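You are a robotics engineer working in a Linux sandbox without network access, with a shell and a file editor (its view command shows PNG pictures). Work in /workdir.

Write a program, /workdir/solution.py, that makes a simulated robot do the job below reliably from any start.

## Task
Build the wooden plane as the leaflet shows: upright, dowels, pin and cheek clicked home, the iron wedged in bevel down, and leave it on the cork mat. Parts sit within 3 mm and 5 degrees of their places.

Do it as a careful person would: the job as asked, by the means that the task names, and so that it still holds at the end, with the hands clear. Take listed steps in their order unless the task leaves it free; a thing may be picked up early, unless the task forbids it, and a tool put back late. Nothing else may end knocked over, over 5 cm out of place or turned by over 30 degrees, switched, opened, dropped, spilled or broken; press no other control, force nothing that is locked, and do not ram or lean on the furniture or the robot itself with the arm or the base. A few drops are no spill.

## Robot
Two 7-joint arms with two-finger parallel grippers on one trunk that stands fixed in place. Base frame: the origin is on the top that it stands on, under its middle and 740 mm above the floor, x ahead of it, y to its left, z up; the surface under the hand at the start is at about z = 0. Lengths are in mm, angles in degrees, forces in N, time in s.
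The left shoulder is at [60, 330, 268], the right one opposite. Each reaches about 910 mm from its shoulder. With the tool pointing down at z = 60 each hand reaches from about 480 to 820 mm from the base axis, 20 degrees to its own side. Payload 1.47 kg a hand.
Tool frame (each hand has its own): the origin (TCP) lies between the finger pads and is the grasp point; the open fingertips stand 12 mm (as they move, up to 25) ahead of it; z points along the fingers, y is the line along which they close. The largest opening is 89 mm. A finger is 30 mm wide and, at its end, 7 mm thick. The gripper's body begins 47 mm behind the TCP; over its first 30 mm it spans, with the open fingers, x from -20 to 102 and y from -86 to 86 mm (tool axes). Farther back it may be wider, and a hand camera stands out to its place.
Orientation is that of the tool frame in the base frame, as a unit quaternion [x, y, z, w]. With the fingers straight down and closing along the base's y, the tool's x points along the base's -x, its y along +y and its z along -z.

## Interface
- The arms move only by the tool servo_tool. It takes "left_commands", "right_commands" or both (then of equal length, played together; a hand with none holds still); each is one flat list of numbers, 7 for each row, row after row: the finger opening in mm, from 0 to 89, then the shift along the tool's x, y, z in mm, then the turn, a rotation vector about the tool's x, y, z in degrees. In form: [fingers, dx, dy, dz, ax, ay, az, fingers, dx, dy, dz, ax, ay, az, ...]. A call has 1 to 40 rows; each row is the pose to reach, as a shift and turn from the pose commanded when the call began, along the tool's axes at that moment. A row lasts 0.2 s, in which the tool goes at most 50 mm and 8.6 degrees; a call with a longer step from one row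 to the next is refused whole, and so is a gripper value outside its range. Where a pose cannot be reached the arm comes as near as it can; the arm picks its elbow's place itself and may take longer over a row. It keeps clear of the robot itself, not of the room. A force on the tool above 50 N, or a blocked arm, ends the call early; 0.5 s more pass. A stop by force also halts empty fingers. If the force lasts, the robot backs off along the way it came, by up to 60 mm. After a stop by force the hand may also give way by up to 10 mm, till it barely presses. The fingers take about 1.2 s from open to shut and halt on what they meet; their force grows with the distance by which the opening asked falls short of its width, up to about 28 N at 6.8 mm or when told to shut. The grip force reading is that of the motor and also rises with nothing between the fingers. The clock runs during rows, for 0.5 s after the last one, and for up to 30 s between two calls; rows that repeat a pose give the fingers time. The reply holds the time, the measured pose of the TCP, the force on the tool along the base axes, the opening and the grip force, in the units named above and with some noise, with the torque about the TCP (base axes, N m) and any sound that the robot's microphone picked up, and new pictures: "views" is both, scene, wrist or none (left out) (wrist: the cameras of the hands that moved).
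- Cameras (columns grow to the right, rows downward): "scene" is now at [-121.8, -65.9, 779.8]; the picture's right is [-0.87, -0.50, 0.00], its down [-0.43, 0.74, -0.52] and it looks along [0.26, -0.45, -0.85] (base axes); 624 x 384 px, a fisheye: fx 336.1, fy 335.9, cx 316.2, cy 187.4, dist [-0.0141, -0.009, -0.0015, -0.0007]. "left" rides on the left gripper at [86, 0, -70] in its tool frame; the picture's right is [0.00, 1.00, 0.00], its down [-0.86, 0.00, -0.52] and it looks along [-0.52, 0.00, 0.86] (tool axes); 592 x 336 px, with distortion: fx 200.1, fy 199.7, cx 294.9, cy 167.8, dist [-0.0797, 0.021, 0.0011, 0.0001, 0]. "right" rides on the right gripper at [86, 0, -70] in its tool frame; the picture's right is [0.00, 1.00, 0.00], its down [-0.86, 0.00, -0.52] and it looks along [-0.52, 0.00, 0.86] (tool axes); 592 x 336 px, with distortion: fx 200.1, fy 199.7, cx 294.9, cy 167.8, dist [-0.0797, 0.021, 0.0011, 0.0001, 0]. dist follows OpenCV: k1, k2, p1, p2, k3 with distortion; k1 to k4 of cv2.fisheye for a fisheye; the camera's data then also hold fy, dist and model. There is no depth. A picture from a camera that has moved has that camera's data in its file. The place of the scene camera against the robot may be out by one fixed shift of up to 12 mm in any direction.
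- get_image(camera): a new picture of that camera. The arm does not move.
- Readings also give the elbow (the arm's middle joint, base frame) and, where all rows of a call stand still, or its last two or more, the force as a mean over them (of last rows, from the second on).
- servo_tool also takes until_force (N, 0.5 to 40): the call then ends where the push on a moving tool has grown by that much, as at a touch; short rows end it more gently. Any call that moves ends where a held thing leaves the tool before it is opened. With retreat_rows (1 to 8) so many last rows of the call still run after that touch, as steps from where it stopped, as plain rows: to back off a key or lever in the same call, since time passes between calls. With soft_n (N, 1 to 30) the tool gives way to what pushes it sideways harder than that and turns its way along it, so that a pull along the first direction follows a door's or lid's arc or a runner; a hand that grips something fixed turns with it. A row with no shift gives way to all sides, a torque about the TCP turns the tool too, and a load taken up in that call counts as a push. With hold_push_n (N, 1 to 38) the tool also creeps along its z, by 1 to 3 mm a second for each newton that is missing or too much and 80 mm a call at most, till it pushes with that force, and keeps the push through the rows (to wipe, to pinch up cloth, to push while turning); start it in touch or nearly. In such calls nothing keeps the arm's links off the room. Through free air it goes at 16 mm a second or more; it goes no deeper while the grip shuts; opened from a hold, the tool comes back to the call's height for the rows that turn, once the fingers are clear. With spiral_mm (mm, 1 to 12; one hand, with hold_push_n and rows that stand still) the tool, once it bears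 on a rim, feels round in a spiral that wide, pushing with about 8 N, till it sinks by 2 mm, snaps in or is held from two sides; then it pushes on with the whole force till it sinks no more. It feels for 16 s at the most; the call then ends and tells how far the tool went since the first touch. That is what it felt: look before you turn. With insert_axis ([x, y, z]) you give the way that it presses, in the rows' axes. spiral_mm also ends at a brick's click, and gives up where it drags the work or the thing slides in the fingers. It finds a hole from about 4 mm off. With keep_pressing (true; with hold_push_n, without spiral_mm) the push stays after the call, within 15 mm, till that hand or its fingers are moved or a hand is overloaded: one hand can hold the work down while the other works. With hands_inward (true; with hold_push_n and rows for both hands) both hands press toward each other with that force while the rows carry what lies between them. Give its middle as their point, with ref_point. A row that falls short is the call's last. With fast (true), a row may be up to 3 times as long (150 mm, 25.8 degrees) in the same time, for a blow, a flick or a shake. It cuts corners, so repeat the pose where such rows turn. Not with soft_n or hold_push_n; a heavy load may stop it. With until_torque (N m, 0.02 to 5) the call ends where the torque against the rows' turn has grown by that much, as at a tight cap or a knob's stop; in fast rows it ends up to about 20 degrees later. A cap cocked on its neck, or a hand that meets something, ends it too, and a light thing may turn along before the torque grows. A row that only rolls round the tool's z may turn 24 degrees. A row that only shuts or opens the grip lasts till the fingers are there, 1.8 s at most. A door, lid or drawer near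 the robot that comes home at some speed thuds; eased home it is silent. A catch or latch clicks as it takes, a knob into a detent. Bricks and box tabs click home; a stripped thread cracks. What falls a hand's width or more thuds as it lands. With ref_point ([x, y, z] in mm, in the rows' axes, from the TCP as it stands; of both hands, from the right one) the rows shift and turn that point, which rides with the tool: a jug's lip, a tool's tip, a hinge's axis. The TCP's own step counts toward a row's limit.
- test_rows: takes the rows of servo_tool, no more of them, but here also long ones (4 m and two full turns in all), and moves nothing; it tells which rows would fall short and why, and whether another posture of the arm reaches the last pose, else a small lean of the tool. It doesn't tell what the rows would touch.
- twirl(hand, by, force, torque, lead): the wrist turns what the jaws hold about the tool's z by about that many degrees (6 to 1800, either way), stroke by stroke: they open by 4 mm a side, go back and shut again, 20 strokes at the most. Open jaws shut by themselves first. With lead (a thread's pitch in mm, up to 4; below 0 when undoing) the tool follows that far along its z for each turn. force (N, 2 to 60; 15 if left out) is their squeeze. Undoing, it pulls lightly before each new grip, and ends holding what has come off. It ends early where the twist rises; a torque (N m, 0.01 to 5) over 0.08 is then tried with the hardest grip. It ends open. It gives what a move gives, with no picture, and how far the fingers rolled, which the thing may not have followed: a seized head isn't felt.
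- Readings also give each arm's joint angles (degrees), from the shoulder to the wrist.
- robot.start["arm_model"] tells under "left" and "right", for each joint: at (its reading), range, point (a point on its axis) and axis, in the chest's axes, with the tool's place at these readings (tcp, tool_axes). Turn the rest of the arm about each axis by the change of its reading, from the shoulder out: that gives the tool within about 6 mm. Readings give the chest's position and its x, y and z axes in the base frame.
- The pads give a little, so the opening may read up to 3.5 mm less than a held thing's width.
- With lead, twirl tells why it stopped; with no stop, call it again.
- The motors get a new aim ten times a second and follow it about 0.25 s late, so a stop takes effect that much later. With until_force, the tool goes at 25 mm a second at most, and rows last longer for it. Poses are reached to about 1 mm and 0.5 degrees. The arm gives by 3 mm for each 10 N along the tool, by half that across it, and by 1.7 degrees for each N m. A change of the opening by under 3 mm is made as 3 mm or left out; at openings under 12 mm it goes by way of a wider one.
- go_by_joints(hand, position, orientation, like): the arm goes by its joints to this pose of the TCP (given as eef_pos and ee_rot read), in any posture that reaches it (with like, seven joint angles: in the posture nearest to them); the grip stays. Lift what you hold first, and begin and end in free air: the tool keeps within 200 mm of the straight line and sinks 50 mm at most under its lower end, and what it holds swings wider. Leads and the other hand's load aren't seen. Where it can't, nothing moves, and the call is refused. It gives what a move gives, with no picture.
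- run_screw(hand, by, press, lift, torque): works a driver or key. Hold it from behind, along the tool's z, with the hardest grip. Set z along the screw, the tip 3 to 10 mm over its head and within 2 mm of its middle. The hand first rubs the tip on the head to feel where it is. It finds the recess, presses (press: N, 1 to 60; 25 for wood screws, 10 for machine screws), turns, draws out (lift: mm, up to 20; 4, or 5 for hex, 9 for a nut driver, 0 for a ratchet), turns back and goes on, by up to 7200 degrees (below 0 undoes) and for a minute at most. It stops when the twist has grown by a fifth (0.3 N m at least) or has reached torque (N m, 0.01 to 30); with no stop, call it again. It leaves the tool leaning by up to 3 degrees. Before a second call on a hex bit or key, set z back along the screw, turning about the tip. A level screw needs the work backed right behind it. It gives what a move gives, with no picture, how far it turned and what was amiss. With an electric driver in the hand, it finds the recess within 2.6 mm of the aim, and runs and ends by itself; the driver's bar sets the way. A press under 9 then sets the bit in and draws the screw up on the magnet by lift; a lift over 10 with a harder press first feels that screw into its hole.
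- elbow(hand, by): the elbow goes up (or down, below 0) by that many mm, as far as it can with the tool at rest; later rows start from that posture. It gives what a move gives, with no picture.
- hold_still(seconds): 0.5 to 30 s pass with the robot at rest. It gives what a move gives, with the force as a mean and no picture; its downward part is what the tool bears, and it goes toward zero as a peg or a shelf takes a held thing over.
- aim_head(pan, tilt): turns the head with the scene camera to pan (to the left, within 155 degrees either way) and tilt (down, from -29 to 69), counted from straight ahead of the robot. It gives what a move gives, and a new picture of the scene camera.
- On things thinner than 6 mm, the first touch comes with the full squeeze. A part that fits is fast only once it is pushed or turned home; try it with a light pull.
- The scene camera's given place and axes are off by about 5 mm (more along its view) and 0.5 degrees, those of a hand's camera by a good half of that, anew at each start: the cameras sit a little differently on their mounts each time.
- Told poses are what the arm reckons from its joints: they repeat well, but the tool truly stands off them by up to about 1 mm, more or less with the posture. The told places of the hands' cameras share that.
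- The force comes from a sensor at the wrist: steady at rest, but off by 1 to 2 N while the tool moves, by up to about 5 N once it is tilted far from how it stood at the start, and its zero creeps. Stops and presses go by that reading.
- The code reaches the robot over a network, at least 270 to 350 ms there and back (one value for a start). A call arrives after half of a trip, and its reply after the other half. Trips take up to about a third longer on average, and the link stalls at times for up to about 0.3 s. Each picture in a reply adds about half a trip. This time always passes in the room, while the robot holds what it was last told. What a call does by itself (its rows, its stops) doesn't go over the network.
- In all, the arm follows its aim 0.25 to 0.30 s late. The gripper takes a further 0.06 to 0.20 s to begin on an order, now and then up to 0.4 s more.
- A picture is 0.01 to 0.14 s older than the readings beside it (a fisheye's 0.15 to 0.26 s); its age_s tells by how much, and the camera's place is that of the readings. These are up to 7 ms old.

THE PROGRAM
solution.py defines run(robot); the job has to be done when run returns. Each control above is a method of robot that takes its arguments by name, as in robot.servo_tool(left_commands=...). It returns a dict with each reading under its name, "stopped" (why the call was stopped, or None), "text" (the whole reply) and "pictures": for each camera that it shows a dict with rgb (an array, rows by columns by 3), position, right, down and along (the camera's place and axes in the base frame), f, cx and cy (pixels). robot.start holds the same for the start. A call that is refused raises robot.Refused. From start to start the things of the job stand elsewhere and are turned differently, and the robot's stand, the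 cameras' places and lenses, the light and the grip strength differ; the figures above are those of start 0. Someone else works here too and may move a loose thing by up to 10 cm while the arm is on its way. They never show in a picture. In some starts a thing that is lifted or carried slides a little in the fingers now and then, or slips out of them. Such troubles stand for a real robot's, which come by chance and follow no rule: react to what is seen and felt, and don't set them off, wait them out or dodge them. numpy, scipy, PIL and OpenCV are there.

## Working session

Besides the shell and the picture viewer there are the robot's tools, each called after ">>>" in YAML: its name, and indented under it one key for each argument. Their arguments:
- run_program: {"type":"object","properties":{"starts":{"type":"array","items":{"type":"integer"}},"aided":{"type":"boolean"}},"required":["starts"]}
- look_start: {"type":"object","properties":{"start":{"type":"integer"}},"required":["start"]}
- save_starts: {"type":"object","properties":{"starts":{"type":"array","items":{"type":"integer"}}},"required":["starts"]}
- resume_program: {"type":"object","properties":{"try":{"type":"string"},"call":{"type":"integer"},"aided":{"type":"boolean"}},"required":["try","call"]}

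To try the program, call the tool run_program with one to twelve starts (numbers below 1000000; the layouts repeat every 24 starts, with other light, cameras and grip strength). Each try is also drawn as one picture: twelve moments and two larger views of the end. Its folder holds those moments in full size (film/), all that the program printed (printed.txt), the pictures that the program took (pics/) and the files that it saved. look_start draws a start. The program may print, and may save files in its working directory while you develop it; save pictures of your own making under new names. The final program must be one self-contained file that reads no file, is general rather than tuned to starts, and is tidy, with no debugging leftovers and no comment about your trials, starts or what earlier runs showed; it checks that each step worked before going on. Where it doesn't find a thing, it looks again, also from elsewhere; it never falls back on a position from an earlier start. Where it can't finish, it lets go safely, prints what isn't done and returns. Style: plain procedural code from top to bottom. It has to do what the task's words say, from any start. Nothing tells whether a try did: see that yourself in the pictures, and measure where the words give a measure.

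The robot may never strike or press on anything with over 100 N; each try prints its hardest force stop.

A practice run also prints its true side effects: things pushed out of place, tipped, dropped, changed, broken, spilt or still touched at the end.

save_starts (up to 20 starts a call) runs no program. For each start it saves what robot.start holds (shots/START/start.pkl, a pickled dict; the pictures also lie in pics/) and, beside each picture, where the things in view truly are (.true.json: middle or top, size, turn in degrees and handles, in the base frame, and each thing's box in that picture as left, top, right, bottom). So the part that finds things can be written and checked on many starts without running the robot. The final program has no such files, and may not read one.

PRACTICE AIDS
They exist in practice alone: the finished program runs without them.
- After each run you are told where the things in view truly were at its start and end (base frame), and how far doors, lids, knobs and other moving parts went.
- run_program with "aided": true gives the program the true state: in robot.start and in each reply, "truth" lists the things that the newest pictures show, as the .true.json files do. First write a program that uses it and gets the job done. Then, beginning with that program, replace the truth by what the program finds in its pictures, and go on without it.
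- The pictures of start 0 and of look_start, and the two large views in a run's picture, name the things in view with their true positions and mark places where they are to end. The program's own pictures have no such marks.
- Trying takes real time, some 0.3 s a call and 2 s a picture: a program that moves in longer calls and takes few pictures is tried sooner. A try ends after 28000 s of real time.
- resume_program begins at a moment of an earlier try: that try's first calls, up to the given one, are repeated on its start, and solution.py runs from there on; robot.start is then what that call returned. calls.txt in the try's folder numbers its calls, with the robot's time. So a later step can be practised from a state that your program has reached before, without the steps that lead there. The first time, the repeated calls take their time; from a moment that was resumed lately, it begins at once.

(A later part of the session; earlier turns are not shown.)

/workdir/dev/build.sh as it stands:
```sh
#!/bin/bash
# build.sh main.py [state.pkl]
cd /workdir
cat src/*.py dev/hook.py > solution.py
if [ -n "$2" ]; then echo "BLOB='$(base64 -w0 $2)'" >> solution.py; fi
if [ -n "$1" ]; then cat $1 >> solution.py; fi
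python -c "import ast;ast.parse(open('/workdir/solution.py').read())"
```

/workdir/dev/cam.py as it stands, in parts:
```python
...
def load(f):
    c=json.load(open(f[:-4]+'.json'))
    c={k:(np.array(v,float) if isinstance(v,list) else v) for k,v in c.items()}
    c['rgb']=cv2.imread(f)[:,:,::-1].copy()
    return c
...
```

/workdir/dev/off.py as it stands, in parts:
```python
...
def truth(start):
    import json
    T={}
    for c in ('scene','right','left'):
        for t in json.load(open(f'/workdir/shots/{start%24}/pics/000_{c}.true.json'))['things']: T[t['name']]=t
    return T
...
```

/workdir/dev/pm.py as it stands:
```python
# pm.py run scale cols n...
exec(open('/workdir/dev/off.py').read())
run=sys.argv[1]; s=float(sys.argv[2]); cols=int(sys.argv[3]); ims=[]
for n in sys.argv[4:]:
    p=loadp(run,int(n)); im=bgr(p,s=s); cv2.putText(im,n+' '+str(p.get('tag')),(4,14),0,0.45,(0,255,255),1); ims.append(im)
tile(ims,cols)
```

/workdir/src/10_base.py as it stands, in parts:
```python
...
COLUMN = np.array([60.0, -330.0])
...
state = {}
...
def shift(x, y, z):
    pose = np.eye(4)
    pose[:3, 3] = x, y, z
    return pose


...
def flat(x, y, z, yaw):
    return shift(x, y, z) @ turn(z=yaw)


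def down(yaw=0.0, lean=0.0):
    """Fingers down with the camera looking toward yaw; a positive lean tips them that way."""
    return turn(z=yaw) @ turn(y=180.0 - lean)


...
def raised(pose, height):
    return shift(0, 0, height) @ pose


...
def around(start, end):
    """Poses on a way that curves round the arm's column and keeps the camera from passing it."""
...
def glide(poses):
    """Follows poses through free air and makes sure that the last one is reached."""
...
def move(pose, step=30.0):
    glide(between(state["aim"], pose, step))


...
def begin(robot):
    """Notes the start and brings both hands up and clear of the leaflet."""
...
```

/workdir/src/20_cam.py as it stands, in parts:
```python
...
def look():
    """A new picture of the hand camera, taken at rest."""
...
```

>>> resume_program:
  try: "021_start2"
  call: 294
  aided: true

```text
start 2: the program ran to its end; ended at 593 s after 25 calls; force stops 0; side effects: none; picture: runs/022_start2/film.png
truly, at the start (base frame, mm): cork mat top [165.0, -330.0, 4.0], turned -90.0 degrees; cherry plane cheek middle [210.0, -329.0, 9.0], turned -94.0 degrees; heel block middle [191.0, -115.0, 20.0], turned -82.0 degrees; toe block middle [53.0, -147.0, 20.0], turned -92.0 degrees; thick plane iron middle [255.0, -586.0, 18.0], turned -90.0 degrees; plane wedge middle [185.0, -586.0, 21.0], turned -90.0 degrees; plane dowel middle [288.0, -26.0, 36.0], turned -97.0 degrees; plane dowel middle [284.0, -59.0, 36.0], turned -97.0 degrees; plane dowel middle [275.0, -127.0, 36.0], turned -97.0 degrees; plane dowel middle [270.0, -160.0, 36.0], turned -97.0 degrees; brass cross pin middle [279.0, -93.0, 36.0], turned -97.0 degrees; walnut plane cheek middle [73.0, -600.0, 5.0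], turned -80.0 degrees; ribbed rest middle [220.0, -586.0, 8.0], turned -90.0 degrees; dowel block middle [279.0, -93.0, 12.0], turned -97.0 degrees; wooden plane leaflet middle [508.0, -321.0, 133.0], turned -94.0 degrees; raised panel middle [225.0, 108.0, 9.0], turned -90.0 degrees
truly, at the end (base frame, mm): cork mat top [165.0, -330.0, 4.0], turned -90.0 degrees; cherry plane cheek middle [283.0, -333.0, 30.0], turned -90.0 degrees; heel block middle [259.0, -295.0, 30.0], turned -90.0 degrees; toe block middle [259.0, -394.0, 30.0], turned -90.0 degrees; thick plane iron middle [259.0, -313.0, 47.0], turned -90.0 degrees; plane wedge middle [259.0, -320.0, 50.0], turned -90.0 degrees; brass cross pin middle [257.0, -340.0, 39.0], turned -90.0 degrees; walnut plane cheek middle [234.0, -333.0, 30.0], turned -90.0 degrees; wooden plane leaflet middle [508.0, -321.0, 133.0], turned -94.0 degrees; ribbed rest middle [220.0, -586.0, 8.0], turned -90.0 degrees; dowel block middle [280.0, -93.0, 12.0], turned -97.0 degrees; panelled door leaflet middle [479.0, 420.0, 133.0], turned -90.0 degrees; raised panel middle [225.0, 200.0, 9.0], turned -90.0 degrees; raised panel middle [225.0, 108.0, 9.0], turned -90.0 degrees
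```

```bash
cd /workdir; cat runs/022_start2/log.txt
```

```text
1   t551 [259.1, -300.3, 96.8] F [0.3, -1.0, 0.1] w 38.1 q -25 -23 -6 169 38 66 -147  
     s [-25.99   0.6    1.69] F bed [0.64 0.3  0.78] [-0.04, 0.0, 0.02]
2   t553 [259.4, -301.5, 95.1] F [0.2, -1.6, 1.9] w 38.1 q -25 -23 -6 169 38 65 -147  
     s [-23.91   0.95   1.37] F bed [-0.21  0.2   2.47] [-0.12, -0.01, 0.02]
   look 101 run<<module>
[('thick plane iron', [259.0, -312.0, 45.0], -90.0, 43, [1.0, 89.0]), ('plane wedge', [260.0, -308.0, 61.0], -90.0, 50, [20.0, 101.0]), ('walnut plane cheek', [234.0, -330.0, 30.0], -90.0, 90, [4.0, 56.0])]
4   t556 [258.8, -302.9, 94.3] F [0.1, -1.3, 0.8] w 38.1 q -26 -22 -6 169 38 65 -147  
     s [-22.43   0.32   1.7 ] F bed [0.35 0.1  1.48] [-0.05, 0.01, 0.02]
5   t558 [259.2, -304.3, 92.5] F [0.3, -2.0, 1.7] w 38.1 q -26 -22 -6 169 38 65 -148  
     s [-20.08   0.77   1.53] F bed [0.21 0.3  2.62] [-0.1, 0.0, 0.03]
6   t560 [259.2, -305.9, 91.1] F [1.3, -1.8, 0.6] w 38.1 q -26 -21 -6 169 38 65 -148  
     s [-18.02   0.82   1.6 ] F bed [0.85 1.3  1.7 ] [-0.06, -0.09, 0.05]
   look 102 run<<module>
[('thick plane iron', [259.0, -312.0, 45.0], -90.0, 43, [1.0, 89.0]), ('plane wedge', [259.0, -313.0, 57.0], -90.0, 50, [16.0, 97.0]), ('walnut plane cheek', [234.0, -330.0, 30.0], -90.0, 90, [4.0, 56.0])]
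8   t563 [258.6, -306.9, 90.2] F [1.2, 0.3, 3.0] w 38.1 q -26 -21 -7 169 38 65 -149  
     s [-16.71   0.17   1.63] F bed [-2.33  1.2   1.91] [-0.03, -0.07, 0.05]
9   t565 [258.8, -308.5, 88.5] F [-0.1, 0.2, 4.1] w 38.1 q -26 -20 -7 168 38 64 -149  
     s [-14.3    0.35   1.66] F bed [-3.04 -0.1   2.76] [-0.14, -0.01, 0.0]
10   t567 [258.8, -309.7, 87.4] F [0.3, 0.0, 3.7] w 38.1 q -26 -20 -7 168 38 64 -149  
     s [-12.64   0.35   1.77] F bed [-2.62  0.3   2.62] [-0.12, -0.03, 0.02]
   look 103 run<<module>
[('thick plane iron', [259.0, -313.0, 46.0], -90.0, 44, [1.0, 90.0]), ('plane wedge', [259.0, -316.0, 53.0], -90.0, 50, [13.0, 94.0]), ('walnut plane cheek', [234.0, -332.0, 30.0], -90.0, 90, [4.0, 56.0])]
12   t570 [258.7, -311.3, 85.9] F [0.2, -0.1, 4.1] w 38.1 q -26 -19 -7 168 38 64 -150  
     s [-10.48   0.25   1.8 ] F bed [-2.83  0.2   2.97] [-0.14, -0.02, 0.03]
13   t572 [259.0, -312.0, 84.7] F [-0.2, -0.4, 7.0] w 38.1 q -26 -19 -7 168 38 64 -150  
     s [-9.09  0.53  1.5 ] F bed [-4.67 -0.2   5.23] [-0.16, 0.04, 0.03]
14   t575 [258.9, -312.9, 84.0] F [0.5, 1.9, 10.2] w 38.1 q -26 -18 -7 168 38 64 -150  
     s [-8.07  0.5   1.51] F bed [-8.56  0.5   5.87] [-0.06, 0.01, 0.05]
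   look 104 run<<module>
[('thick plane iron', [259.0, -313.0, 46.0], -90.0, 45, [1.0, 91.0]), ('plane wedge', [259.0, -320.0, 50.0], -90.0, 50, [9.0, 90.0]), ('walnut plane cheek', [234.0, -333.0, 30.0], -90.0, 90, [4.0, 56.0])]
16   t578 [259.0, -313.3, 83.8] F [-1.5, 5.0, 16.8] w 38.1 q -26 -18 -7 168 38 64 -151  
     s [-7.76  0.55  1.5 ] F bed [-15.41  -1.5    8.34] [0.06, 0.04, 0.02]
17   t580 [259.3, -313.5, 83.7] F [-3.1, 6.8, 24.9] w 38.1 q -26 -17 -8 167 38 64 -151  
     s [-7.71  0.75  1.38] F bed [-22.42  -3.1   12.8 ] [0.16, 0.07, -0.01]
18   t582 [259.2, -313.7, 83.6] F [-2.2, 10.9, 32.1] w 38.1 q -26 -17 -8 167 38 64 -151  
     s [-7.61  0.68  1.32] F bed [-30.41  -2.2   14.99] [0.29, 0.08, -0.04]
   look 105 run<<module>
[('thick plane iron', [259.0, -313.0, 47.0], -90.0, 45, [1.0, 92.0]), ('plane wedge', [259.0, -320.0, 50.0], -90.0, 51, [9.0, 90.0]), ('walnut plane cheek', [234.0, -333.0, 30.0], -90.0, 90, [4.0, 56.0])]
20   t585 [259.2, -313.9, 83.5] F [-2.9, 15.3, 40.1] w 38.1 q -26 -17 -8 167 38 64 -152  
     s [-7.59  0.73  1.16] F bed [-39.17  -2.9   17.54] [0.45, 0.07, -0.05]
21   t587 [259.2, -314.0, 83.4] F [-3.4, 15.8, 43.8] w 38.1 q -26 -16 -8 167 38 64 -152  
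     s [-7.48  0.68  1.13] F bed [-42.14  -3.4   19.8 ] [0.51, 0.09, -0.05]
22 set_fingers  t590 [259.1, -313.8, 83.8] F [0.2, -0.6, -0.1] w 52.1 q -26 -17 -8 167 38 65 -152  
   look 106 run<<module>
[('thick plane iron', [259.0, -313.0, 47.0], -90.0, 45, [1.0, 92.0]), ('plane wedge', [259.0, -320.0, 50.0], -90.0, 51, [9.0, 91.0]), ('walnut plane cheek', [234.0, -333.0, 30.0], -90.0, 90, [4.0, 56.0])]
24 move  t592 [258.9, -353.9, 107.5] F [0.2, -0.3, -0.2] w 52.1 q -30 -18 -12 162 30 70 -150  
   look 107 run<<module>
[('thick plane iron', [259.0, -313.0, 47.0], -90.0, 45, [1.0, 92.0]), ('plane wedge', [259.0, -320.0, 50.0], -90.0, 51, [9.0, 91.0]), ('walnut plane cheek', [234.0, -333.0, 30.0], -90.0, 90, [4.0, 56.0])]
```

```bash
cd /workdir; for r in 011 014 016; do echo "#### $r"; sed -n '/^def true(name)/,$p' runs/${r}_start2/solution.py | grep -v '^BLOB' | tail -n +3; done; cat runs/014_start2/log.txt | cut -c1-190 | head -60
```

```text
#### 011

SITE=flat(232,-330,MAT_TOP,-90)
def view(x,y,z,yaw,lean=0):
    T=shift(x,y,z)@down(yaw,lean)
    if z<200: travel(raised(T,200-z),T)
    else: travel(T)
    move(T,rest=2); p=look()
    if z<200: move(raised(T,200-z))
    return p
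def grip(part,x,height,back,lean,width=52):
    T=part@shift(x,26,height)@down(180*back,lean)
    low=tip_ahead(width)*np.cos(np.radians(lean))+15*abs(np.sin(np.radians(lean)))
    return raised(T,low)
def run(robot):
    begin(robot)
    P=[view(270,-330,250,180),view(265,-350,110,-90),view(265,-260,200,-90,25),view(265,-310,110,90),view(265,-400,200,90,25)]
    S=[]
    for p in P:
        f=find_wood(p,'cherry',(200,-330),170,4,2.5)
        if f: S+=[(p,k,project(p,h)) for k,h in f[1]]; pose=f[0]
    log(fit_mount(S,pose),state['mount'])
    C=find_wood(P[3],'cherry',(200,-330),170,4)[0]
    log('cherry',C[:3,3],yaw_of(C))
    done=False
    for lean in (0,-15,-25,-35):
        for x,back in ((55,0),(-50,1)):
            G=grip(C,x,1.5,back,lean); H=SITE@inverse(C)@G
            try: travel(raised(G,150),G,H)
            except Exception as e: log(lean,x,e); continue
            if in_reach(raised(G,60),G,H): done=True; break
        if done: break
    set_fingers(66)
    move(raised(G,30)); move(G,until_force=8,rest=2)
    set_fingers(44); look()
    move(raised(G,5),step=5); move(raised(H,5),step=10); look(); move(H,step=5,until_force=6,rest=2)
    set_fingers(66); move(raised(H,150))
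    set_fingers(89)
    p=view(258,-335,110,-90)
    C=find_wood(p,'cherry',(258,-330),140,4)[0]; log('cherry',C[:3,3],yaw_of(C))
    state['at']={'cherry':C}
    view(250,-100,250,180)
    dump('a')
    print('.'*2400)
#### 014

def run(robot):
    restore(robot,BLOB)
    C=state['at']['cherry']
    B=flat(279.3,-93,0,-97)
    for k,(bx,hole,off,lean) in enumerate(((68,3,0,-15),(34,2,0.8,-15),(-34,1,1.6,15),(-68,0,0,15),(0,4,0,15))):
        tool=shift(0,0,8)@down(0,lean)
        G=B@shift(bx,0,55)@tool
        if k==0: travel(raised(G,90),G)
        else: move(raised(G,60))
        set_fingers(30); move(raised(G,45),rest=1); move(G,until_force=8,rest=2)
        set_fingers(0); move(raised(G,70),step=10); p=look()
        H=C@shift(*HOLES[hole],9+47)@tool
        move(raised(H,65)); log('elbow',state['reply']['right_elbow'])
        if abs(state['reply']['right_joint angles'][2])<30:
            take_in(state['robot'].elbow(hand='right',by=-50),state['aim']); log('elbow',state['reply']['right_elbow'])
        move(raised(H,15),rest=3); p=look()
        h=hole_centre(p,C@shift(*HOLES[hole],9),4.5); log('hole',h,apply(C,[*HOLES[hole],9]))
        if h is not None: H[:2,3]=h[:2]
        H=H@shift(0,off,0)
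        move(raised(H,3),step=5,rest=3); look()
        move(raised(H,-9),step=1,until_force=10,rest=2)
        move(raised(H,-16),step=1,until_force=24,rest=2)
        look()
        set_fingers(25); move(raised(H,65),rest=2); look()
        log(true('plane dowel'),true('cherry plane cheek'))
    dump('b')
#### 016

def grip(x,height,back,lean,width=52):
    T=shift(x,26,height)@down(180*back,lean)
    low=tip_ahead(width)*np.cos(np.radians(lean))+15*abs(np.sin(np.radians(lean)))
    return raised(T,low)
cherry=[('cherry',prism(WOOD['cherry']['outline'],0,9))]
rods=[('dowel',rod(*HOLES[k],4,9,58)) for k in range(4)]+[('pin',rod(*HOLES[4],5,9,58))]
def run(robot):
    restore(robot,BLOB)
    state['aim']=state['tool']
    C=flat(238,-329.5,4,-90.4)
    solids=cherry+rods
    for name,guess,g,foot in (('heel',flat(191,-115,0,-82)@shift(37.5,-26,0),grip(-50,22,0,10),9),('toe',flat(53,-147,0,-92)@shift(-61.5,-26,0),grip(62,22,0,10),9),('walnut',flat(73,-600,0,-80)@shift(0,-26,0),grip(20,1.5,1,20),49)):
        set_fingers(89)
        move(raised(state['aim'],60))
        V=raised(C,foot+100)@g; travel(V); p=look(); C,f=fit_outline(p,solids,C); log('base',C[:2,3],yaw_of(C),f)
        G=guess@g
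        travel(raised(G,110),G); p=look()
        f=find_wood(p,name,apply(guess,[0,26,0]),130,0); P=f[0]; log(name,P[:2,3],yaw_of(P),len(f[1]))
        G=P@g; set_fingers(68); move(raised(G,30)); feel(G,8,5); 
        held=inverse(state['tool'])@P@shift(0,0,0); log('offset',held[:3,3]-inverse(g)[:3,3])
        set_fingers(40); look()
        held=inverse(g)@shift(*((inverse(g)@inverse(held))[:3,3]*0)); held=inverse(shift((inverse(P)@state['tool'])[0,3]-g[0,3],0,0)@g)
        move(raised(G,80),step=15)
        T=raised(C,foot)
        H=T@inverse(held)
        top=58-foot
        glide(around(state['aim'],raised(H,top+20))); move(raised(H,top+3),slack=0.5); p=look()
        feel(raised(H,top-8),6,1)
        if state['tool'][2,3]-H[2,3]>top-4:
            follow([state['aim']]*5,hold_push_n=10,spiral_mm=3)
            H[:2,3]=state['tool'][:2,3]
        if name=='walnut': feel(raised(H,-11),30,1)
        else: feel(raised(H,-4),8,3)
        log('end',state['tool'][2,3]-H[2,3]); look()
        set_fingers(68); move(raised(H,70)); look()
        solids=[(name,prism(WOOD[name]['outline'],foot,foot+WOOD[name]['thick']))]+solids
        log([(t['name'],t['centre'],t['yaw'],t['tilt']) for t in state['truth'] if t['name'] in('heel block','toe block','walnut plane cheek','cherry plane cheek')])
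    state['at']['cherry']=C
    dump('c')
1 travel  t90 [270.9, -160.5, 153.2] F [0.1, -0.2, 0.2] w 88.5 q -6 -54 37 166 49 64 -87  
2 set_fingers  t93 [270.8, -160.4, 153.3] F [0.1, -0.2, 0.2] w 30.5 q -6 -54 37 166 49 64 -87  
3 move  t94 [271.0, -160.4, 108.1] F [0.0, -0.2, 0.2] w 30.5 q -6 -47 44 169 57 54 -91  
4 move {'until_force': 8} t98 [270.8, -160.6, 62.8] F [-0.1, -0.2, 0.2] w 30.5 q -1 -31 44 171 61 35 -94  
5 set_fingers  t100 [270.9, -160.6, 62.8] F [0.1, -0.1, 0.2] w 8.1 q -1 -31 44 171 61 35 -94  
6 move  t103 [271.4, -160.8, 133.1] F [0.1, -0.3, 0.0] w 8.1 q 0 -48 34 168 48 56 -85  
   look 101 run<<module>
8 move  t106 [261.8, -405.3, 132.7] F [-0.2, -0.2, 0.1] w 8.1 q -32 -40 0 167 13 62 -129  
elbow [-69.0, -249.2, 524.0]
9  {'by': -50} t108 [262.0, -405.4, 132.7] F [-0.1, -0.2, 0.1] w 8.1 q -76 -53 42 164 43 79 -156  
elbow [45.0, -116.9, 475.0]
10 move  t110 [262.1, -404.9, 83.1] F [0.1, -0.1, 0.1] w 8.1 q -77 -45 50 167 50 67 -158  
   look 102 run<<module>
hole None [ 261.8  -405.55   13.  ]
12 move  t112 [261.7, -405.4, 70.8] F [0.0, -0.2, 0.2] w 8.1 q -77 -42 53 168 51 64 -159  
   look 103 run<<module>
14 move {'until_force': 10} t116 [262.1, -405.9, 63.2] F [-0.4, 0.0, 2.0] w 8.1 q -78 -40 54 168 52 61 -159 stopped in row 13 : the force on the tool changed by as much as was as 
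15 move {'until_force': 24} t120 [263.5, -407.0, 58.6] F [-5.1, 1.1, 21.8] w 8.1 q -76 -36 52 169 50 57 -158  {'heard': 'snap'}
   look 104 run<<module>
17 set_fingers  t123 [263.8, -407.2, 58.5] F [0.0, -0.4, 0.3] w 24.9 q -76 -36 52 169 50 57 -158  
18 move  t125 [259.7, -403.9, 125.5] F [0.1, -0.3, 0.0] w 24.9 q -73 -50 40 165 42 76 -155  
   look 105 run<<module>
[{'name': 'plane dowel', 'centre': [288.0, -26.0, 36.0], 'size': [8.0, 8.0, 55.0], 'yaw': -97.0, 'tilt': 0, 'foot_top_z': [8.0, 63.0]}, {'name': 'plane dowel', 'centre': [284.0, -59.0, 36.0]
20 move  t129 [275.3, -126.7, 123.6] F [0.0, -0.4, 0.1] w 24.9 q -28 -71 62 162 73 82 -98  
21 set_fingers  t130 [275.4, -127.0, 123.6] F [-0.1, -0.4, 0.1] w 29.7 q -28 -71 62 162 73 82 -98  
22 move  t132 [275.8, -127.4, 108.4] F [0.0, -0.2, 0.3] w 29.7 q -21 -58 61 164 71 67 -96  
23 move {'until_force': 8} t136 [275.2, -127.5, 63.9] F [-0.2, -0.3, 0.2] w 29.7 q -9 -30 58 167 67 37 -93  
24 set_fingers  t138 [275.3, -127.5, 64.0] F [-0.2, -0.2, 0.0] w 8.1 q -9 -30 58 167 67 37 -94  
25 move  t141 [275.4, -127.0, 133.1] F [0.0, -0.5, -0.1] w 8.1 q -6 -47 45 164 55 56 -85  
   look 106 run<<module>
27 move  t144 [245.8, -384.0, 133.5] F [-0.1, -0.4, 0.0] w 8.1 q -34 -48 4 170 17 67 -129  
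elbow [-91.2, -220.9, 500.0]
28  {'by': -50} t146 [246.2, -383.9, 133.6] F [-0.2, -0.5, 0.1] w 8.1 q -68 -58 37 168 41 81 -152  
elbow [6.8, -104.1, 455.2]
29 move  t148 [245.7, -383.6, 83.6] F [0.0, -0.5, 0.1] w 8.1 q -54 -44 30 174 38 61 -146  
   look 107 run<<module>
hole None [ 245.85 -383.51   13.  ]
31 move  t151 [247.0, -383.8, 71.6] F [-0.2, -0.5, 0.2] w 8.1 q -54 -40 32 174 40 57 -147  
   look 108 run<<module>
33 move {'until_force': 10} t154 [247.3, -383.7, 64.0] F [-0.3, -0.2, 1.5] w 8.1 q -53 -38 32 175 41 54 -147 stopped in row 12 : the force on the tool changed by as much as was as 
34 move {'until_force': 24} t158 [248.3, -385.3, 59.2] F [-5.2, 1.5, 21.8] w 8.1 q -54 -36 32 174 41 52 -147  {'heard': 'snap'}
   look 109 run<<module>
36 set_fingers  t161 [248.2, -385.4, 59.3] F [-0.2, -0.4, 0.0] w 24.9 q -53 -36 32 175 41 52 -147  
37 move  t163 [244.2, -381.5, 125.3] F [-0.2, -0.4, 0.1] w 24.9 q -54 -52 25 170 33 72 -143  
   look 110 run<<module>
[{'name': 'plane dowel', 'centre': [288.0, -26.0, 36.0], 'size': [8.0, 8.0, 55.0], 'yaw': -97.0, 'tilt': 0, 'foot_top_z': [8.0, 63.0]}, {'name': 'plane dowel', 'centre': [284.0, -59.0, 36.0]
39 move  t167 [283.1, -59.5, 121.4] F [-0.3, -0.5, 0.0] w 24.9 q -37 -57 82 134 46 78 -68  
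40 set_fingers  t169 [283.1, -59.7, 121.5] F [-0.4, -0.5, 0.0] w 29.7 q -37 -58 82 134 46 78 -69  
41 move  t170 [283.3, -59.3, 106.3] F [-0.4, -0.5, 0.2] w 29.7 q -37 -57 84 135 48 76 -69  
42 move {'until_force': 8} t173 [282.8, -59.4, 61.5] F [-0.2, -0.4, 0.1] w 29.7 q -40 -55 92 137 50 68 -68  
43 set_fingers  t175 [282.9, -59.5, 61.5] F [-0.1, -0.5, 0.0] w 8.1 q -40 -55 92 137 50 68 -68  
44 move  t178 [282.9, -59.8, 131.4] F [-0.5, -0.5, -0.1] w 8.1 q -35 -53 81 134 42 77 -66  
   look 111 run<<module>
46 move  t182 [247.1, -303.9, 132.1] F [-0.4, -0.8, 0.0] w 8.1 q -18 -69 47 172 30 72 -97  
elbow [-178.0, -212.0, 403.0]
47 move  t184 [247.7, -304.3, 83.2] F [-0.3, -0.5, -0.1] w 8.1 q 1 -48 30 178 10 51 -75  
   look 112 run<<module>
hole [ 249.3  -305.32   13.  ] [ 248.05 -303.52   13.  ]
49 move  t187 [250.4, -305.8, 70.3] F [-0.2, -0.4, 0.0] w 8.1 q 1 -43 28 179 7 46 -72  
   look 113 run<<module>
```

```bash
cd /workdir; python - <<'E'
exec(open('/workdir/dev/off.py').read())
for s in range(24):
    T=truth(s); d=pickle.load(open(f'shots/{s}/start.pkl','rb'))
    def f(n):
        t=T.get(n)
        if not t: return '-'.ljust(17)
        c=t.get('centre',t.get('top')); return '%4d %4d %4d |'%(c[0],c[1],t['yaw'])
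    print('%2d'%s,*[f(n) for n in('cork mat','cherry plane cheek','heel block','toe block','dowel block','walnut plane cheek','ribbed rest','wooden plane leaflet')],np.round(d['right_eef_pos']))
E
```

```text
 0  165 -330  -90 |  193 -329 -100 |  172 -112 -115 |   80 -119  -89 |  280 -110  -89 |   22 -527  -72 |  209 -550 -104 |  440 -332  -97 | [  66. -624.  289.]
 1  165 -330  -90 |  222 -339  -90 |  200 -125  -85 |    5 -156  -73 |  278  -99  -86 |  113 -615  -87 |  279 -573 -104 |  455 -259 -100 | [  66. -624.  288.]
 2  165 -330  -90 |  210 -329  -94 |  191 -115  -82 |   53 -147  -92 |  279  -93  -97 |   73 -600  -80 |  220 -586  -90 |  508 -321  -94 | [  66. -623.  282.]
 3  165 -330  -90 |  184 -338  -82 |  149  -89  -97 |   37 -136  -85 |  313  -77 -104 |   62 -617  -71 |  232 -552 -116 | -                 [  66. -623.  321.]
 4  165 -330  -90 |  223 -336  -91 |  142  -94  -83 |   56 -136  -64 |  316 -112  -67 |    0 -573  -94 |  213 -577  -72 |  454 -451  -77 | [ 423. -481.  239.]
 5  165 -330  -90 |  186 -332  -89 |  151 -114  -91 |   45 -136  -76 |  228  -48  -83 |   35 -552  -66 |  205 -537  -76 | -                 [  66. -624.  287.]
 6  165 -330  -90 |  208 -334  -92 |  161  -96  -88 |   14 -115  -85 |  246 -102  -77 |   33 -604  -91 |  229 -578  -99 |  438 -376  -96 | [ 432. -480.  334.]
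 7  165 -330  -90 |  224 -335  -79 |  175 -120 -105 |   63  -88  -94 |  269 -111  -92 |   54 -595  -99 |  244 -586 -109 |  451 -280  -83 | [  66. -624.  279.]
 8  165 -330  -90 |  193 -333  -82 |  184  -85  -95 |  108 -130  -85 |  275 -118  -97 |   98 -580  -83 |  251 -522  -90 |  496 -277  -86 | [  66. -624.  281.]
 9  165 -330  -90 |  168 -338  -98 |  171 -124  -88 |   45 -143  -98 |  285 -106 -105 |   24 -581  -75 |  199 -550  -94 |  464 -370  -96 | [  66. -624.  269.]
10  165 -330  -90 |  182 -325 -104 |  180  -80  -77 |   28 -119  -86 |  285 -108  -88 |    8 -569  -78 |  297 -562 -104 |  465 -246  -98 | [ 413. -486.  296.]
11  165 -330  -90 |  186 -331  -88 |  166  -93 -108 |   74  -80  -77 |  301 -113  -94 |   57 -589  -71 |  226 -552  -87 |  475 -302  -98 | [  67. -624.  275.]
12  165 -330  -90 |  200 -341  -84 |  159 -123  -84 |    1 -148 -110 |  237 -106  -93 |   21 -584  -76 |  192 -551  -73 |  461 -220  -77 | [  66. -624.  284.]
13  165 -330  -90 |  201 -338  -90 |  191 -128  -91 |   88 -105  -75 |  270  -91  -84 |    4 -565 -102 |  245 -561 -111 |  475 -253  -90 | [  66. -624.  344.]
14  165 -330  -90 |  187 -329  -98 |  166  -74  -69 |   31 -143 -113 |  273 -104  -73 |   38 -569 -100 |  184 -571  -86 |  448 -228  -88 | [  66. -624.  325.]
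15  165 -330  -90 |  216 -337  -91 |  156  -82 -100 |   48 -126  -64 |  255  -69  -90 |   -9 -564  -86 |  202 -585 -119 |  468 -262  -87 | [  65. -624.  289.]
16  165 -330  -90 |  213 -336  -95 |  172  -92  -78 |   39 -109 -115 |  265  -83  -87 |    8 -561  -79 | -                  444 -347  -85 | [ 441. -465.  251.]
17  165 -330  -90 |  176 -333  -91 |  151  -97  -85 |   50 -145  -71 |  286  -73  -94 |   95 -604  -90 |  219 -585  -86 |  465 -400 -105 | [  66. -623.  297.]
18  165 -330  -90 |  217 -320  -86 |  145  -77  -97 |    4 -153 -106 |  246 -107  -83 |   64 -616  -72 |  234 -590  -67 |  476 -197  -87 | [  66. -624.  344.]
19  165 -330  -90 |  204 -331 -103 |  175 -110  -68 |   57 -132  -83 |  272 -102  -88 |   90 -577  -83 |  232 -595  -93 |  456 -329 -101 | [  66. -624.  301.]
20  165 -330  -90 |  223 -337  -90 |  142  -88  -80 |   46 -113  -73 |  228  -59  -81 |    6 -558 -103 |  208 -557  -69 |  467 -374 -106 | [  66. -623.  330.]
21  165 -330  -90 |  178 -329  -92 |  197 -131  -91 |   70  -97 -102 |  270 -103  -86 |   10 -573  -98 |  222 -551  -66 |  433 -317  -91 | [  67. -624.  291.]
22  165 -330  -90 |  187 -323  -98 |  150 -118  -75 |   20 -103  -91 |  258 -112  -90 |   41 -612  -85 |  196 -546  -92 |  451 -292  -96 | [ 393. -506.  309.]
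23  165 -330  -90 |  206 -334  -70 |  174  -80  -57 |    5 -154  -85 |  265  -96  -90 |   88 -603  -82 |  243 -529  -78 |  418 -220  -87 | [  66. -624.  246.]
```

```bash
cd /workdir; cat > /tmp/main.py <<'E'

def polar(bearing,radius,height,lean,yaw=0): return flat(*COLUMN,height,bearing)@shift(radius,0,0)@down(180+yaw,lean)
def run(robot):
    begin(robot)
    for v in (polar(0,205,270,-15),polar(45,260,220,-20),polar(88,200,200,-25),polar(0,200,230,-15),polar(-50,260,220,-20),polar(-88,200,200,-25)):
        glide(around(state['aim'],v)); look()
    glide(around(state['aim'],polar(0,200,230,0)))
    for v in (shift(260,-350,110)@down(-90),shift(260,-260,200)@down(-90,25),shift(260,-400,200)@down(90,25),shift(260,-310,110)@down(90)):
        h=raised(v,220-v[2,3])
        move(raised(state['aim'],220-state['aim'][2,3])); glide(around(state['aim'],h)); move(v); look()
E
dev/build.sh /tmp/main.py
```

```text
(no output)
```

>>> run_program:
  starts: [23,4,9,21,12,10]
  aided: true

```text
start 23: the program ran to its end; ended at 69 s after 31 calls; force stops 0; side effects: none; picture: runs/023_start23/film.png
truly, at the start (base frame, mm): cork mat top [165.0, -330.0, 4.0], turned -90.0 degrees; cherry plane cheek middle [206.0, -334.0, 9.0], turned -70.0 degrees; heel block middle [174.0, -80.0, 20.0], turned -57.0 degrees; toe block middle [5.0, -154.0, 20.0], turned -85.0 degrees; thick plane iron middle [278.0, -521.0, 18.0], turned -78.0 degrees; plane wedge middle [209.0, -536.0, 21.0], turned -78.0 degrees; plane dowel middle [266.0, -28.0, 36.0], turned -90.0 degrees; plane dowel middle [266.0, -62.0, 36.0], turned -90.0 degrees; plane dowel middle [265.0, -130.0, 36.0], turned -90.0 degrees; plane dowel middle [265.0, -164.0, 36.0], turned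 -90.0 degrees; brass cross pin middle [265.0, -96.0, 36.0], turned -90.0 degrees; walnut plane cheek middle [88.0, -603.0, 5.0], turned -82.0 degrees; wooden plane leaflet middle [418.0, -220.0, 133.0], turned -87.0 degrees; dowel block middle [265.0, -96.0, 12.0], turned -90.0 degrees; raised panel middle [225.0, 108.0, 9.0], turned -90.0 degrees; ribbed rest middle [243.0, -529.0, 8.0], turned -78.0 degrees
truly, at the end (base frame, mm): cork mat top [165.0, -330.0, 4.0], turned -90.0 degrees; cherry plane cheek middle [206.0, -334.0, 9.0], turned -70.0 degrees; heel block middle [174.0, -80.0, 20.0], turned -57.0 degrees; toe block middle [5.0, -154.0, 20.0], turned -85.0 degrees; thick plane iron middle [278.0, -521.0, 18.0], turned -78.0 degrees; plane dowel middle [266.0, -28.0, 36.0], turned -90.0 degrees; plane dowel middle [266.0, -62.0, 36.0], turned -90.0 degrees; plane dowel middle [265.0, -130.0, 36.0], turned -90.0 degrees; plane dowel middle [265.0, -164.0, 36.0], turned -90.0 degrees; brass cross pin middle [265.0, -96.0, 36.0], turned -90.0 degrees; wooden plane leaflet middle [418.0, -220.0, 133.0], turned -87.0 degrees; dowel block middle [265.0, -96.0, 12.0], turned -90.0 degrees; panelled door leaflet middle [479.0, 420.0, 133.0], turned -90.0 degrees; raised panel middle [225.0, 200.0, 9.0], turned -90.0 degrees; raised panel middle [225.0, 108.0, 9.0], turned -90.0 degrees; turned door knob middle [65.0, 86.0, 32.0], turned -90.0 degrees

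start 4: the program ran to its end; ended at 69 s after 31 calls; force stops 0; side effects: none; picture: runs/023_start4/film.png
truly, at the start (base frame, mm): cork mat top [165.0, -330.0, 4.0], turned -90.0 degrees; cherry plane cheek middle [223.0, -336.0, 9.0], turned -91.0 degrees; heel block middle [142.0, -94.0, 20.0], turned -83.0 degrees; toe block middle [56.0, -136.0, 20.0], turned -64.0 degrees; thick plane iron middle [246.0, -566.0, 18.0], turned -72.0 degrees; plane dowel middle [329.0, -144.0, 36.0], turned -67.0 degrees; plane dowel middle [342.0, -175.0, 36.0], turned -67.0 degrees; brass cross pin middle [316.0, -112.0, 36.0], turned -67.0 degrees; walnut plane cheek middle [0.0, -573.0, 5.0], turned -94.0 degrees; wooden plane leaflet middle [454.0, -451.0, 133.0], turned -77.0 degrees; dowel block middle [316.0, -112.0, 12.0], turned -67.0 degrees; ribbed rest middle [213.0, -577.0, 8.0], turned -72.0 degrees; raised panel middle [225.0, 108.0, 9.0], turned -90.0 degrees
truly, at the end (base frame, mm): cork mat top [165.0, -330.0, 4.0], turned -90.0 degrees; cherry plane cheek middle [223.0, -336.0, 9.0], turned -91.0 degrees; heel block middle [142.0, -94.0, 20.0], turned -83.0 degrees; toe block middle [56.0, -136.0, 20.0], turned -64.0 degrees; plane dowel middle [289.0, -50.0, 36.0], turned -67.0 degrees; plane dowel middle [302.0, -81.0, 36.0], turned -67.0 degrees; plane dowel middle [329.0, -144.0, 36.0], turned -67.0 degrees; plane dowel middle [342.0, -175.0, 36.0], turned -67.0 degrees; brass cross pin middle [316.0, -112.0, 36.0], turned -67.0 degrees; walnut plane cheek middle [0.0, -573.0, 5.0], turned -94.0 degrees; dowel block middle [316.0, -112.0, 12.0], turned -67.0 degrees; wooden plane leaflet middle [454.0, -451.0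, 133.0], turned -77.0 degrees; panelled door leaflet middle [479.0, 420.0, 133.0], turned -90.0 degrees; raised panel middle [225.0, 200.0, 9.0], turned -90.0 degrees; raised panel middle [225.0, 108.0, 9.0], turned -90.0 degrees; turned door knob middle [65.0, 86.0, 32.0], turned -90.0 degrees

start 9: the program ran to its end; ended at 68 s after 31 calls; force stops 0; side effects: none; picture: runs/023_start9/film.png
truly, at the start (base frame, mm): cork mat top [165.0, -330.0, 4.0], turned -90.0 degrees; cherry plane cheek middle [168.0, -338.0, 9.0], turned -98.0 degrees; heel block middle [171.0, -124.0, 20.0], turned -88.0 degrees; toe block middle [45.0, -143.0, 20.0], turned -98.0 degrees; thick plane iron middle [234.0, -553.0, 18.0], turned -94.0 degrees; plane wedge middle [164.0, -548.0, 21.0], turned -94.0 degrees; plane dowel middle [303.0, -40.0, 36.0], turned -105.0 degrees; plane dowel middle [294.0, -73.0, 36.0], turned -105.0 degrees; plane dowel middle [277.0, -139.0, 36.0], turned -105.0 degrees; plane dowel middle [268.0, -172.0, 36.0], turned -105.0 degrees; brass cross pin middle [285.0, -106.0, 36.0], turned -105.0 degrees; walnut plane cheek middle [24.0, -581.0, 5.0], turned -75.0 degrees; dowel block middle [285.0, -106.0, 12.0], turned -105.0 degrees; ribbed rest middle [199.0, -550.0, 8.0], turned -94.0 degrees; wooden plane leaflet middle [464.0, -370.0, 133.0], turned -96.0 degrees; raised panel middle [225.0, 108.0, 9.0], turned -90.0 degrees
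truly, at the end (base frame, mm): cork mat top [165.0, -330.0, 4.0], turned -90.0 degrees; cherry plane cheek middle [168.0, -338.0, 9.0], turned -98.0 degrees; heel block middle [171.0, -124.0, 20.0], turned -88.0 degrees; toe block middle [45.0, -143.0, 20.0], turned -98.0 degrees; plane dowel middle [303.0, -40.0, 36.0], turned -105.0 degrees; plane dowel middle [294.0, -73.0, 36.0], turned -105.0 degrees; plane dowel middle [277.0, -139.0, 36.0], turned -105.0 degrees; plane dowel middle [268.0, -172.0, 36.0], turned -105.0 degrees; brass cross pin middle [285.0, -106.0, 36.0], turned -105.0 degrees; wooden plane leaflet middle [464.0, -370.0, 133.0], turned -96.0 degrees; dowel block middle [285.0, -106.0, 12.0], turned -105.0 degrees; panelled door leaflet middle [479.0, 420.0, 133.0], turned -90.0 degrees; raised panel middle [225.0, 200.0, 9.0], turned -90.0 degrees; raised panel middle [225.0, 108.0, 9.0], turned -90.0 degrees; turned door knob middle [65.0, 86.0, 32.0], turned -90.0 degrees

start 21: the program ran to its end; ended at 69 s after 31 calls; force stops 0; side effects: none; picture: runs/023_start21/film.png
truly, at the start (base frame, mm): cork mat top [165.0, -330.0, 4.0], turned -90.0 degrees; cherry plane cheek middle [178.0, -329.0, 9.0], turned -92.0 degrees; heel block middle [197.0, -131.0, 20.0], turned -91.0 degrees; toe block middle [70.0, -97.0, 20.0], turned -102.0 degrees; thick plane iron middle [254.0, -536.0, 18.0], turned -66.0 degrees; plane wedge middle [190.0, -565.0, 21.0], turned -66.0 degrees; plane dowel middle [265.0, -35.0, 36.0], turned -86.0 degrees; plane dowel middle [267.0, -69.0, 36.0], turned -86.0 degrees; plane dowel middle [272.0, -137.0, 36.0], turned -86.0 degrees; plane dowel middle [274.0, -171.0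, 36.0], turned -86.0 degrees; brass cross pin middle [270.0, -103.0, 36.0], turned -86.0 degrees; walnut plane cheek middle [10.0, -573.0, 5.0], turned -98.0 degrees; dowel block middle [270.0, -103.0, 12.0], turned -86.0 degrees; ribbed rest middle [222.0, -551.0, 8.0], turned -66.0 degrees; wooden plane leaflet middle [433.0, -317.0, 133.0], turned -91.0 degrees; raised panel middle [225.0, 108.0, 9.0], turned -90.0 degrees
truly, at the end (base frame, mm): cork mat top [165.0, -330.0, 4.0], turned -90.0 degrees; cherry plane cheek middle [178.0, -329.0, 9.0], turned -92.0 degrees; heel block middle [197.0, -131.0, 20.0], turned -91.0 degrees; toe block middle [70.0, -97.0, 20.0], turned -102.0 degrees; plane dowel middle [265.0, -35.0, 36.0], turned -86.0 degrees; plane dowel middle [267.0, -69.0, 36.0], turned -86.0 degrees; plane dowel middle [272.0, -137.0, 36.0], turned -86.0 degrees; plane dowel middle [274.0, -171.0, 36.0], turned -86.0 degrees; brass cross pin middle [270.0, -103.0, 36.0], turned -86.0 degrees; wooden plane leaflet middle [433.0, -317.0, 133.0], turned -91.0 degrees; dowel block middle [270.0, -103.0, 12.0], turned -86.0 degrees; panelled door leaflet middle [479.0, 420.0, 133.0], turned -90.0 degrees; raised panel middle [225.0, 200.0, 9.0], turned -90.0 degrees; raised panel middle [225.0, 108.0, 9.0], turned -90.0 degrees; turned door knob middle [65.0, 86.0, 32.0], turned -90.0 degrees

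start 12: the program ran to its end; ended at 70 s after 31 calls; force stops 0; side effects: none; picture: runs/023_start12/film.png
truly, at the start (base frame, mm): cork mat top [165.0, -330.0, 4.0], turned -90.0 degrees; cherry plane cheek middle [200.0, -341.0, 9.0], turned -84.0 degrees; heel block middle [159.0, -123.0, 20.0], turned -84.0 degrees; toe block middle [1.0, -148.0, 20.0], turned -110.0 degrees; thick plane iron middle [225.0, -541.0, 18.0], turned -73.0 degrees; plane wedge middle [159.0, -562.0, 21.0], turned -73.0 degrees; plane dowel middle [241.0, -38.0, 36.0], turned -93.0 degrees; plane dowel middle [239.0, -72.0, 36.0], turned -93.0 degrees; plane dowel middle [236.0, -140.0, 36.0], turned -93.0 degrees; plane dowel middle [234.0, -174.0, 36.0], turned -93.0 degrees; brass cross pin middle [237.0, -106.0, 36.0], turned -93.0 degrees; walnut plane cheek middle [21.0, -584.0, 5.0], turned -76.0 degrees; wooden plane leaflet middle [461.0, -220.0, 133.0], turned -77.0 degrees; ribbed rest middle [192.0, -551.0, 8.0], turned -73.0 degrees; dowel block middle [237.0, -106.0, 12.0], turned -93.0 degrees; raised panel middle [225.0, 108.0, 9.0], turned -90.0 degrees
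truly, at the end (base frame, mm): cork mat top [165.0, -330.0, 4.0], turned -90.0 degrees; cherry plane cheek middle [200.0, -341.0, 9.0], turned -84.0 degrees; heel block middle [159.0, -123.0, 20.0], turned -84.0 degrees; toe block middle [1.0, -148.0, 20.0], turned -110.0 degrees; plane dowel middle [241.0, -38.0, 36.0], turned -93.0 degrees; plane dowel middle [239.0, -72.0, 36.0], turned -93.0 degrees; plane dowel middle [236.0, -140.0, 36.0], turned -93.0 degrees; plane dowel middle [234.0, -174.0, 36.0], turned -93.0 degrees; brass cross pin middle [237.0, -106.0, 36.0], turned -93.0 degrees; wooden plane leaflet middle [461.0, -220.0, 133.0], turned -77.0 degrees; dowel block middle [237.0, -106.0, 12.0], turned -93.0 degrees; panelled door leaflet middle [479.0, 420.0, 133.0], turned -90.0 degrees; raised panel middle [225.0, 200.0, 9.0], turned -90.0 degrees; raised panel middle [225.0, 108.0, 9.0], turned -90.0 degrees; turned door knob middle [65.0, 86.0, 32.0], turned -90.0 degrees

start 10: the program ran to its end; ended at 70 s after 31 calls; force stops 0; side effects: none; picture: runs/023_start10/film.png
truly, at the start (base frame, mm): cork mat top [165.0, -330.0, 4.0], turned -90.0 degrees; cherry plane cheek middle [182.0, -325.0, 9.0], turned -104.0 degrees; heel block middle [180.0, -80.0, 20.0], turned -77.0 degrees; toe block middle [28.0, -119.0, 20.0], turned -86.0 degrees; thick plane iron middle [331.0, -570.0, 18.0], turned -104.0 degrees; plane wedge middle [263.0, -554.0, 21.0], turned -104.0 degrees; plane dowel middle [282.0, -40.0, 36.0], turned -88.0 degrees; plane dowel middle [283.0, -74.0, 36.0], turned -88.0 degrees; plane dowel middle [286.0, -142.0, 36.0], turned -88.0 degrees; plane dowel middle [287.0, -176.0, 36.0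], turned -88.0 degrees; brass cross pin middle [285.0, -108.0, 36.0], turned -88.0 degrees; walnut plane cheek middle [8.0, -569.0, 5.0], turned -78.0 degrees; wooden plane leaflet middle [465.0, -246.0, 133.0], turned -98.0 degrees; ribbed rest middle [297.0, -562.0, 8.0], turned -104.0 degrees; dowel block middle [285.0, -108.0, 12.0], turned -88.0 degrees; raised panel middle [225.0, 108.0, 9.0], turned -90.0 degrees
truly, at the end (base frame, mm): cork mat top [165.0, -330.0, 4.0], turned -90.0 degrees; cherry plane cheek middle [182.0, -325.0, 9.0], turned -104.0 degrees; heel block middle [180.0, -80.0, 20.0], turned -77.0 degrees; toe block middle [28.0, -119.0, 20.0], turned -86.0 degrees; thick plane iron middle [331.0, -570.0, 18.0], turned -104.0 degrees; plane wedge middle [263.0, -554.0, 21.0], turned -104.0 degrees; plane dowel middle [282.0, -40.0, 36.0], turned -88.0 degrees; plane dowel middle [283.0, -74.0, 36.0], turned -88.0 degrees; plane dowel middle [286.0, -142.0, 36.0], turned -88.0 degrees; plane dowel middle [287.0, -176.0, 36.0], turned -88.0 degrees; brass cross pin middle [285.0, -108.0, 36.0], turned -88.0 degrees; walnut plane cheek middle [8.0, -569.0, 5.0], turned -78.0 degrees; wooden plane leaflet middle [465.0, -246.0, 133.0], turned -98.0 degrees; dowel block middle [285.0, -108.0, 12.0], turned -88.0 degrees; ribbed rest middle [297.0, -562.0, 8.0], turned -104.0 degrees; panelled door leaflet middle [479.0, 420.0, 133.0], turned -90.0 degrees
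```

```bash
cd /workdir; cut -c1-150 runs/023_start23/log.txt | grep -v look; python dev/pm.py runs/023_start23 0.85 3 1 2 3 4 5 6
```

```text
1 begin<begin  t3 [65.8, -623.7, 246.2] F [0.0, 0.1, 0.0] w 88.8 q -87 -36 0 145 0 70 91  
2 move<begin<begin  t5 [66.0, -623.4, 300.5] F [0.0, 0.1, 0.2] w 88.8 q -87 -36 -1 137 0 79 91  
3   t12 [265.1, -329.7, 270.1] F [-0.6, 0.4, 0.4] w 88.8 q -8 -75 4 162 6 78 -7  
5   t15 [243.4, -146.4, 219.8] F [-0.8, -0.3, 0.1] w 88.8 q 23 -69 19 169 25 60 -19  
7   t19 [66.4, -129.9, 199.4] F [-0.4, -0.7, 0.0] w 88.8 q 61 -106 21 180 32 83 -26  
9   t25 [259.5, -330.5, 229.9] F [-0.7, 0.4, 0.3] w 88.8 q -4 -80 2 169 4 75 -4  
11   t29 [226.7, -529.2, 219.9] F [-0.7, 1.2, 0.7] w 88.8 q -41 -66 -8 170 -11 56 8  
13   t32 [67.0, -529.6, 199.9] F [0.2, 1.4, 0.8] w 88.8 q -59 -107 -22 180 -33 84 27  
15   t38 [259.7, -329.9, 230.4] F [-0.2, 0.1, 0.0] w 88.8 q 6 -60 -5 159 -4 80 5  
16 move  t39 [259.9, -329.9, 219.3] F [-0.1, 0.2, 0.1] w 88.8 q 6 -60 -5 161 -4 78 5  
17   t44 [260.1, -349.7, 219.6] F [0.1, 0.2, 0.0] w 88.8 q 31 -67 -26 160 -24 85 -67  
18 move  t46 [259.3, -349.4, 109.6] F [-0.1, 0.1, 0.2] w 88.8 q 25 -61 -39 175 -37 65 -67  
20 move  t49 [259.7, -350.0, 219.6] F [-0.1, 0.1, -0.3] w 88.8 q 30 -67 -26 160 -24 85 -67  
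21   t51 [260.0, -259.4, 219.3] F [0.0, 1.2, 0.9] w 88.8 q 41 -40 0 153 -19 85 -44  
22 move  t52 [259.6, -259.5, 199.7] F [-0.3, 1.2, 0.8] w 88.8 q 41 -39 -1 155 -19 81 -43  
24 move  t54 [259.4, -259.9, 219.9] F [-0.1, 1.3, 0.8] w 88.8 q 41 -41 0 153 -19 85 -44  
25   t61 [259.6, -400.4, 219.4] F [-0.4, -0.8, -0.2] w 88.8 q -16 -44 -19 154 7 81 58  
26 move  t63 [259.7, -400.0, 199.9] F [-0.5, -0.8, 0.1] w 88.8 q -17 -43 -20 156 7 78 56  
28 move  t64 [259.6, -399.9, 220.1] F [-0.5, -0.6, -0.3] w 88.8 q -17 -44 -19 154 7 81 58  
29   t67 [259.5, -310.6, 219.2] F [0.0, 0.0, 0.0] w 88.8 q -10 -61 12 161 10 79 83  
30 move  t69 [259.2, -310.2, 110.1] F [-0.1, 0.3, 0.2] w 88.8 q -7 -54 17 177 16 57 83  
```

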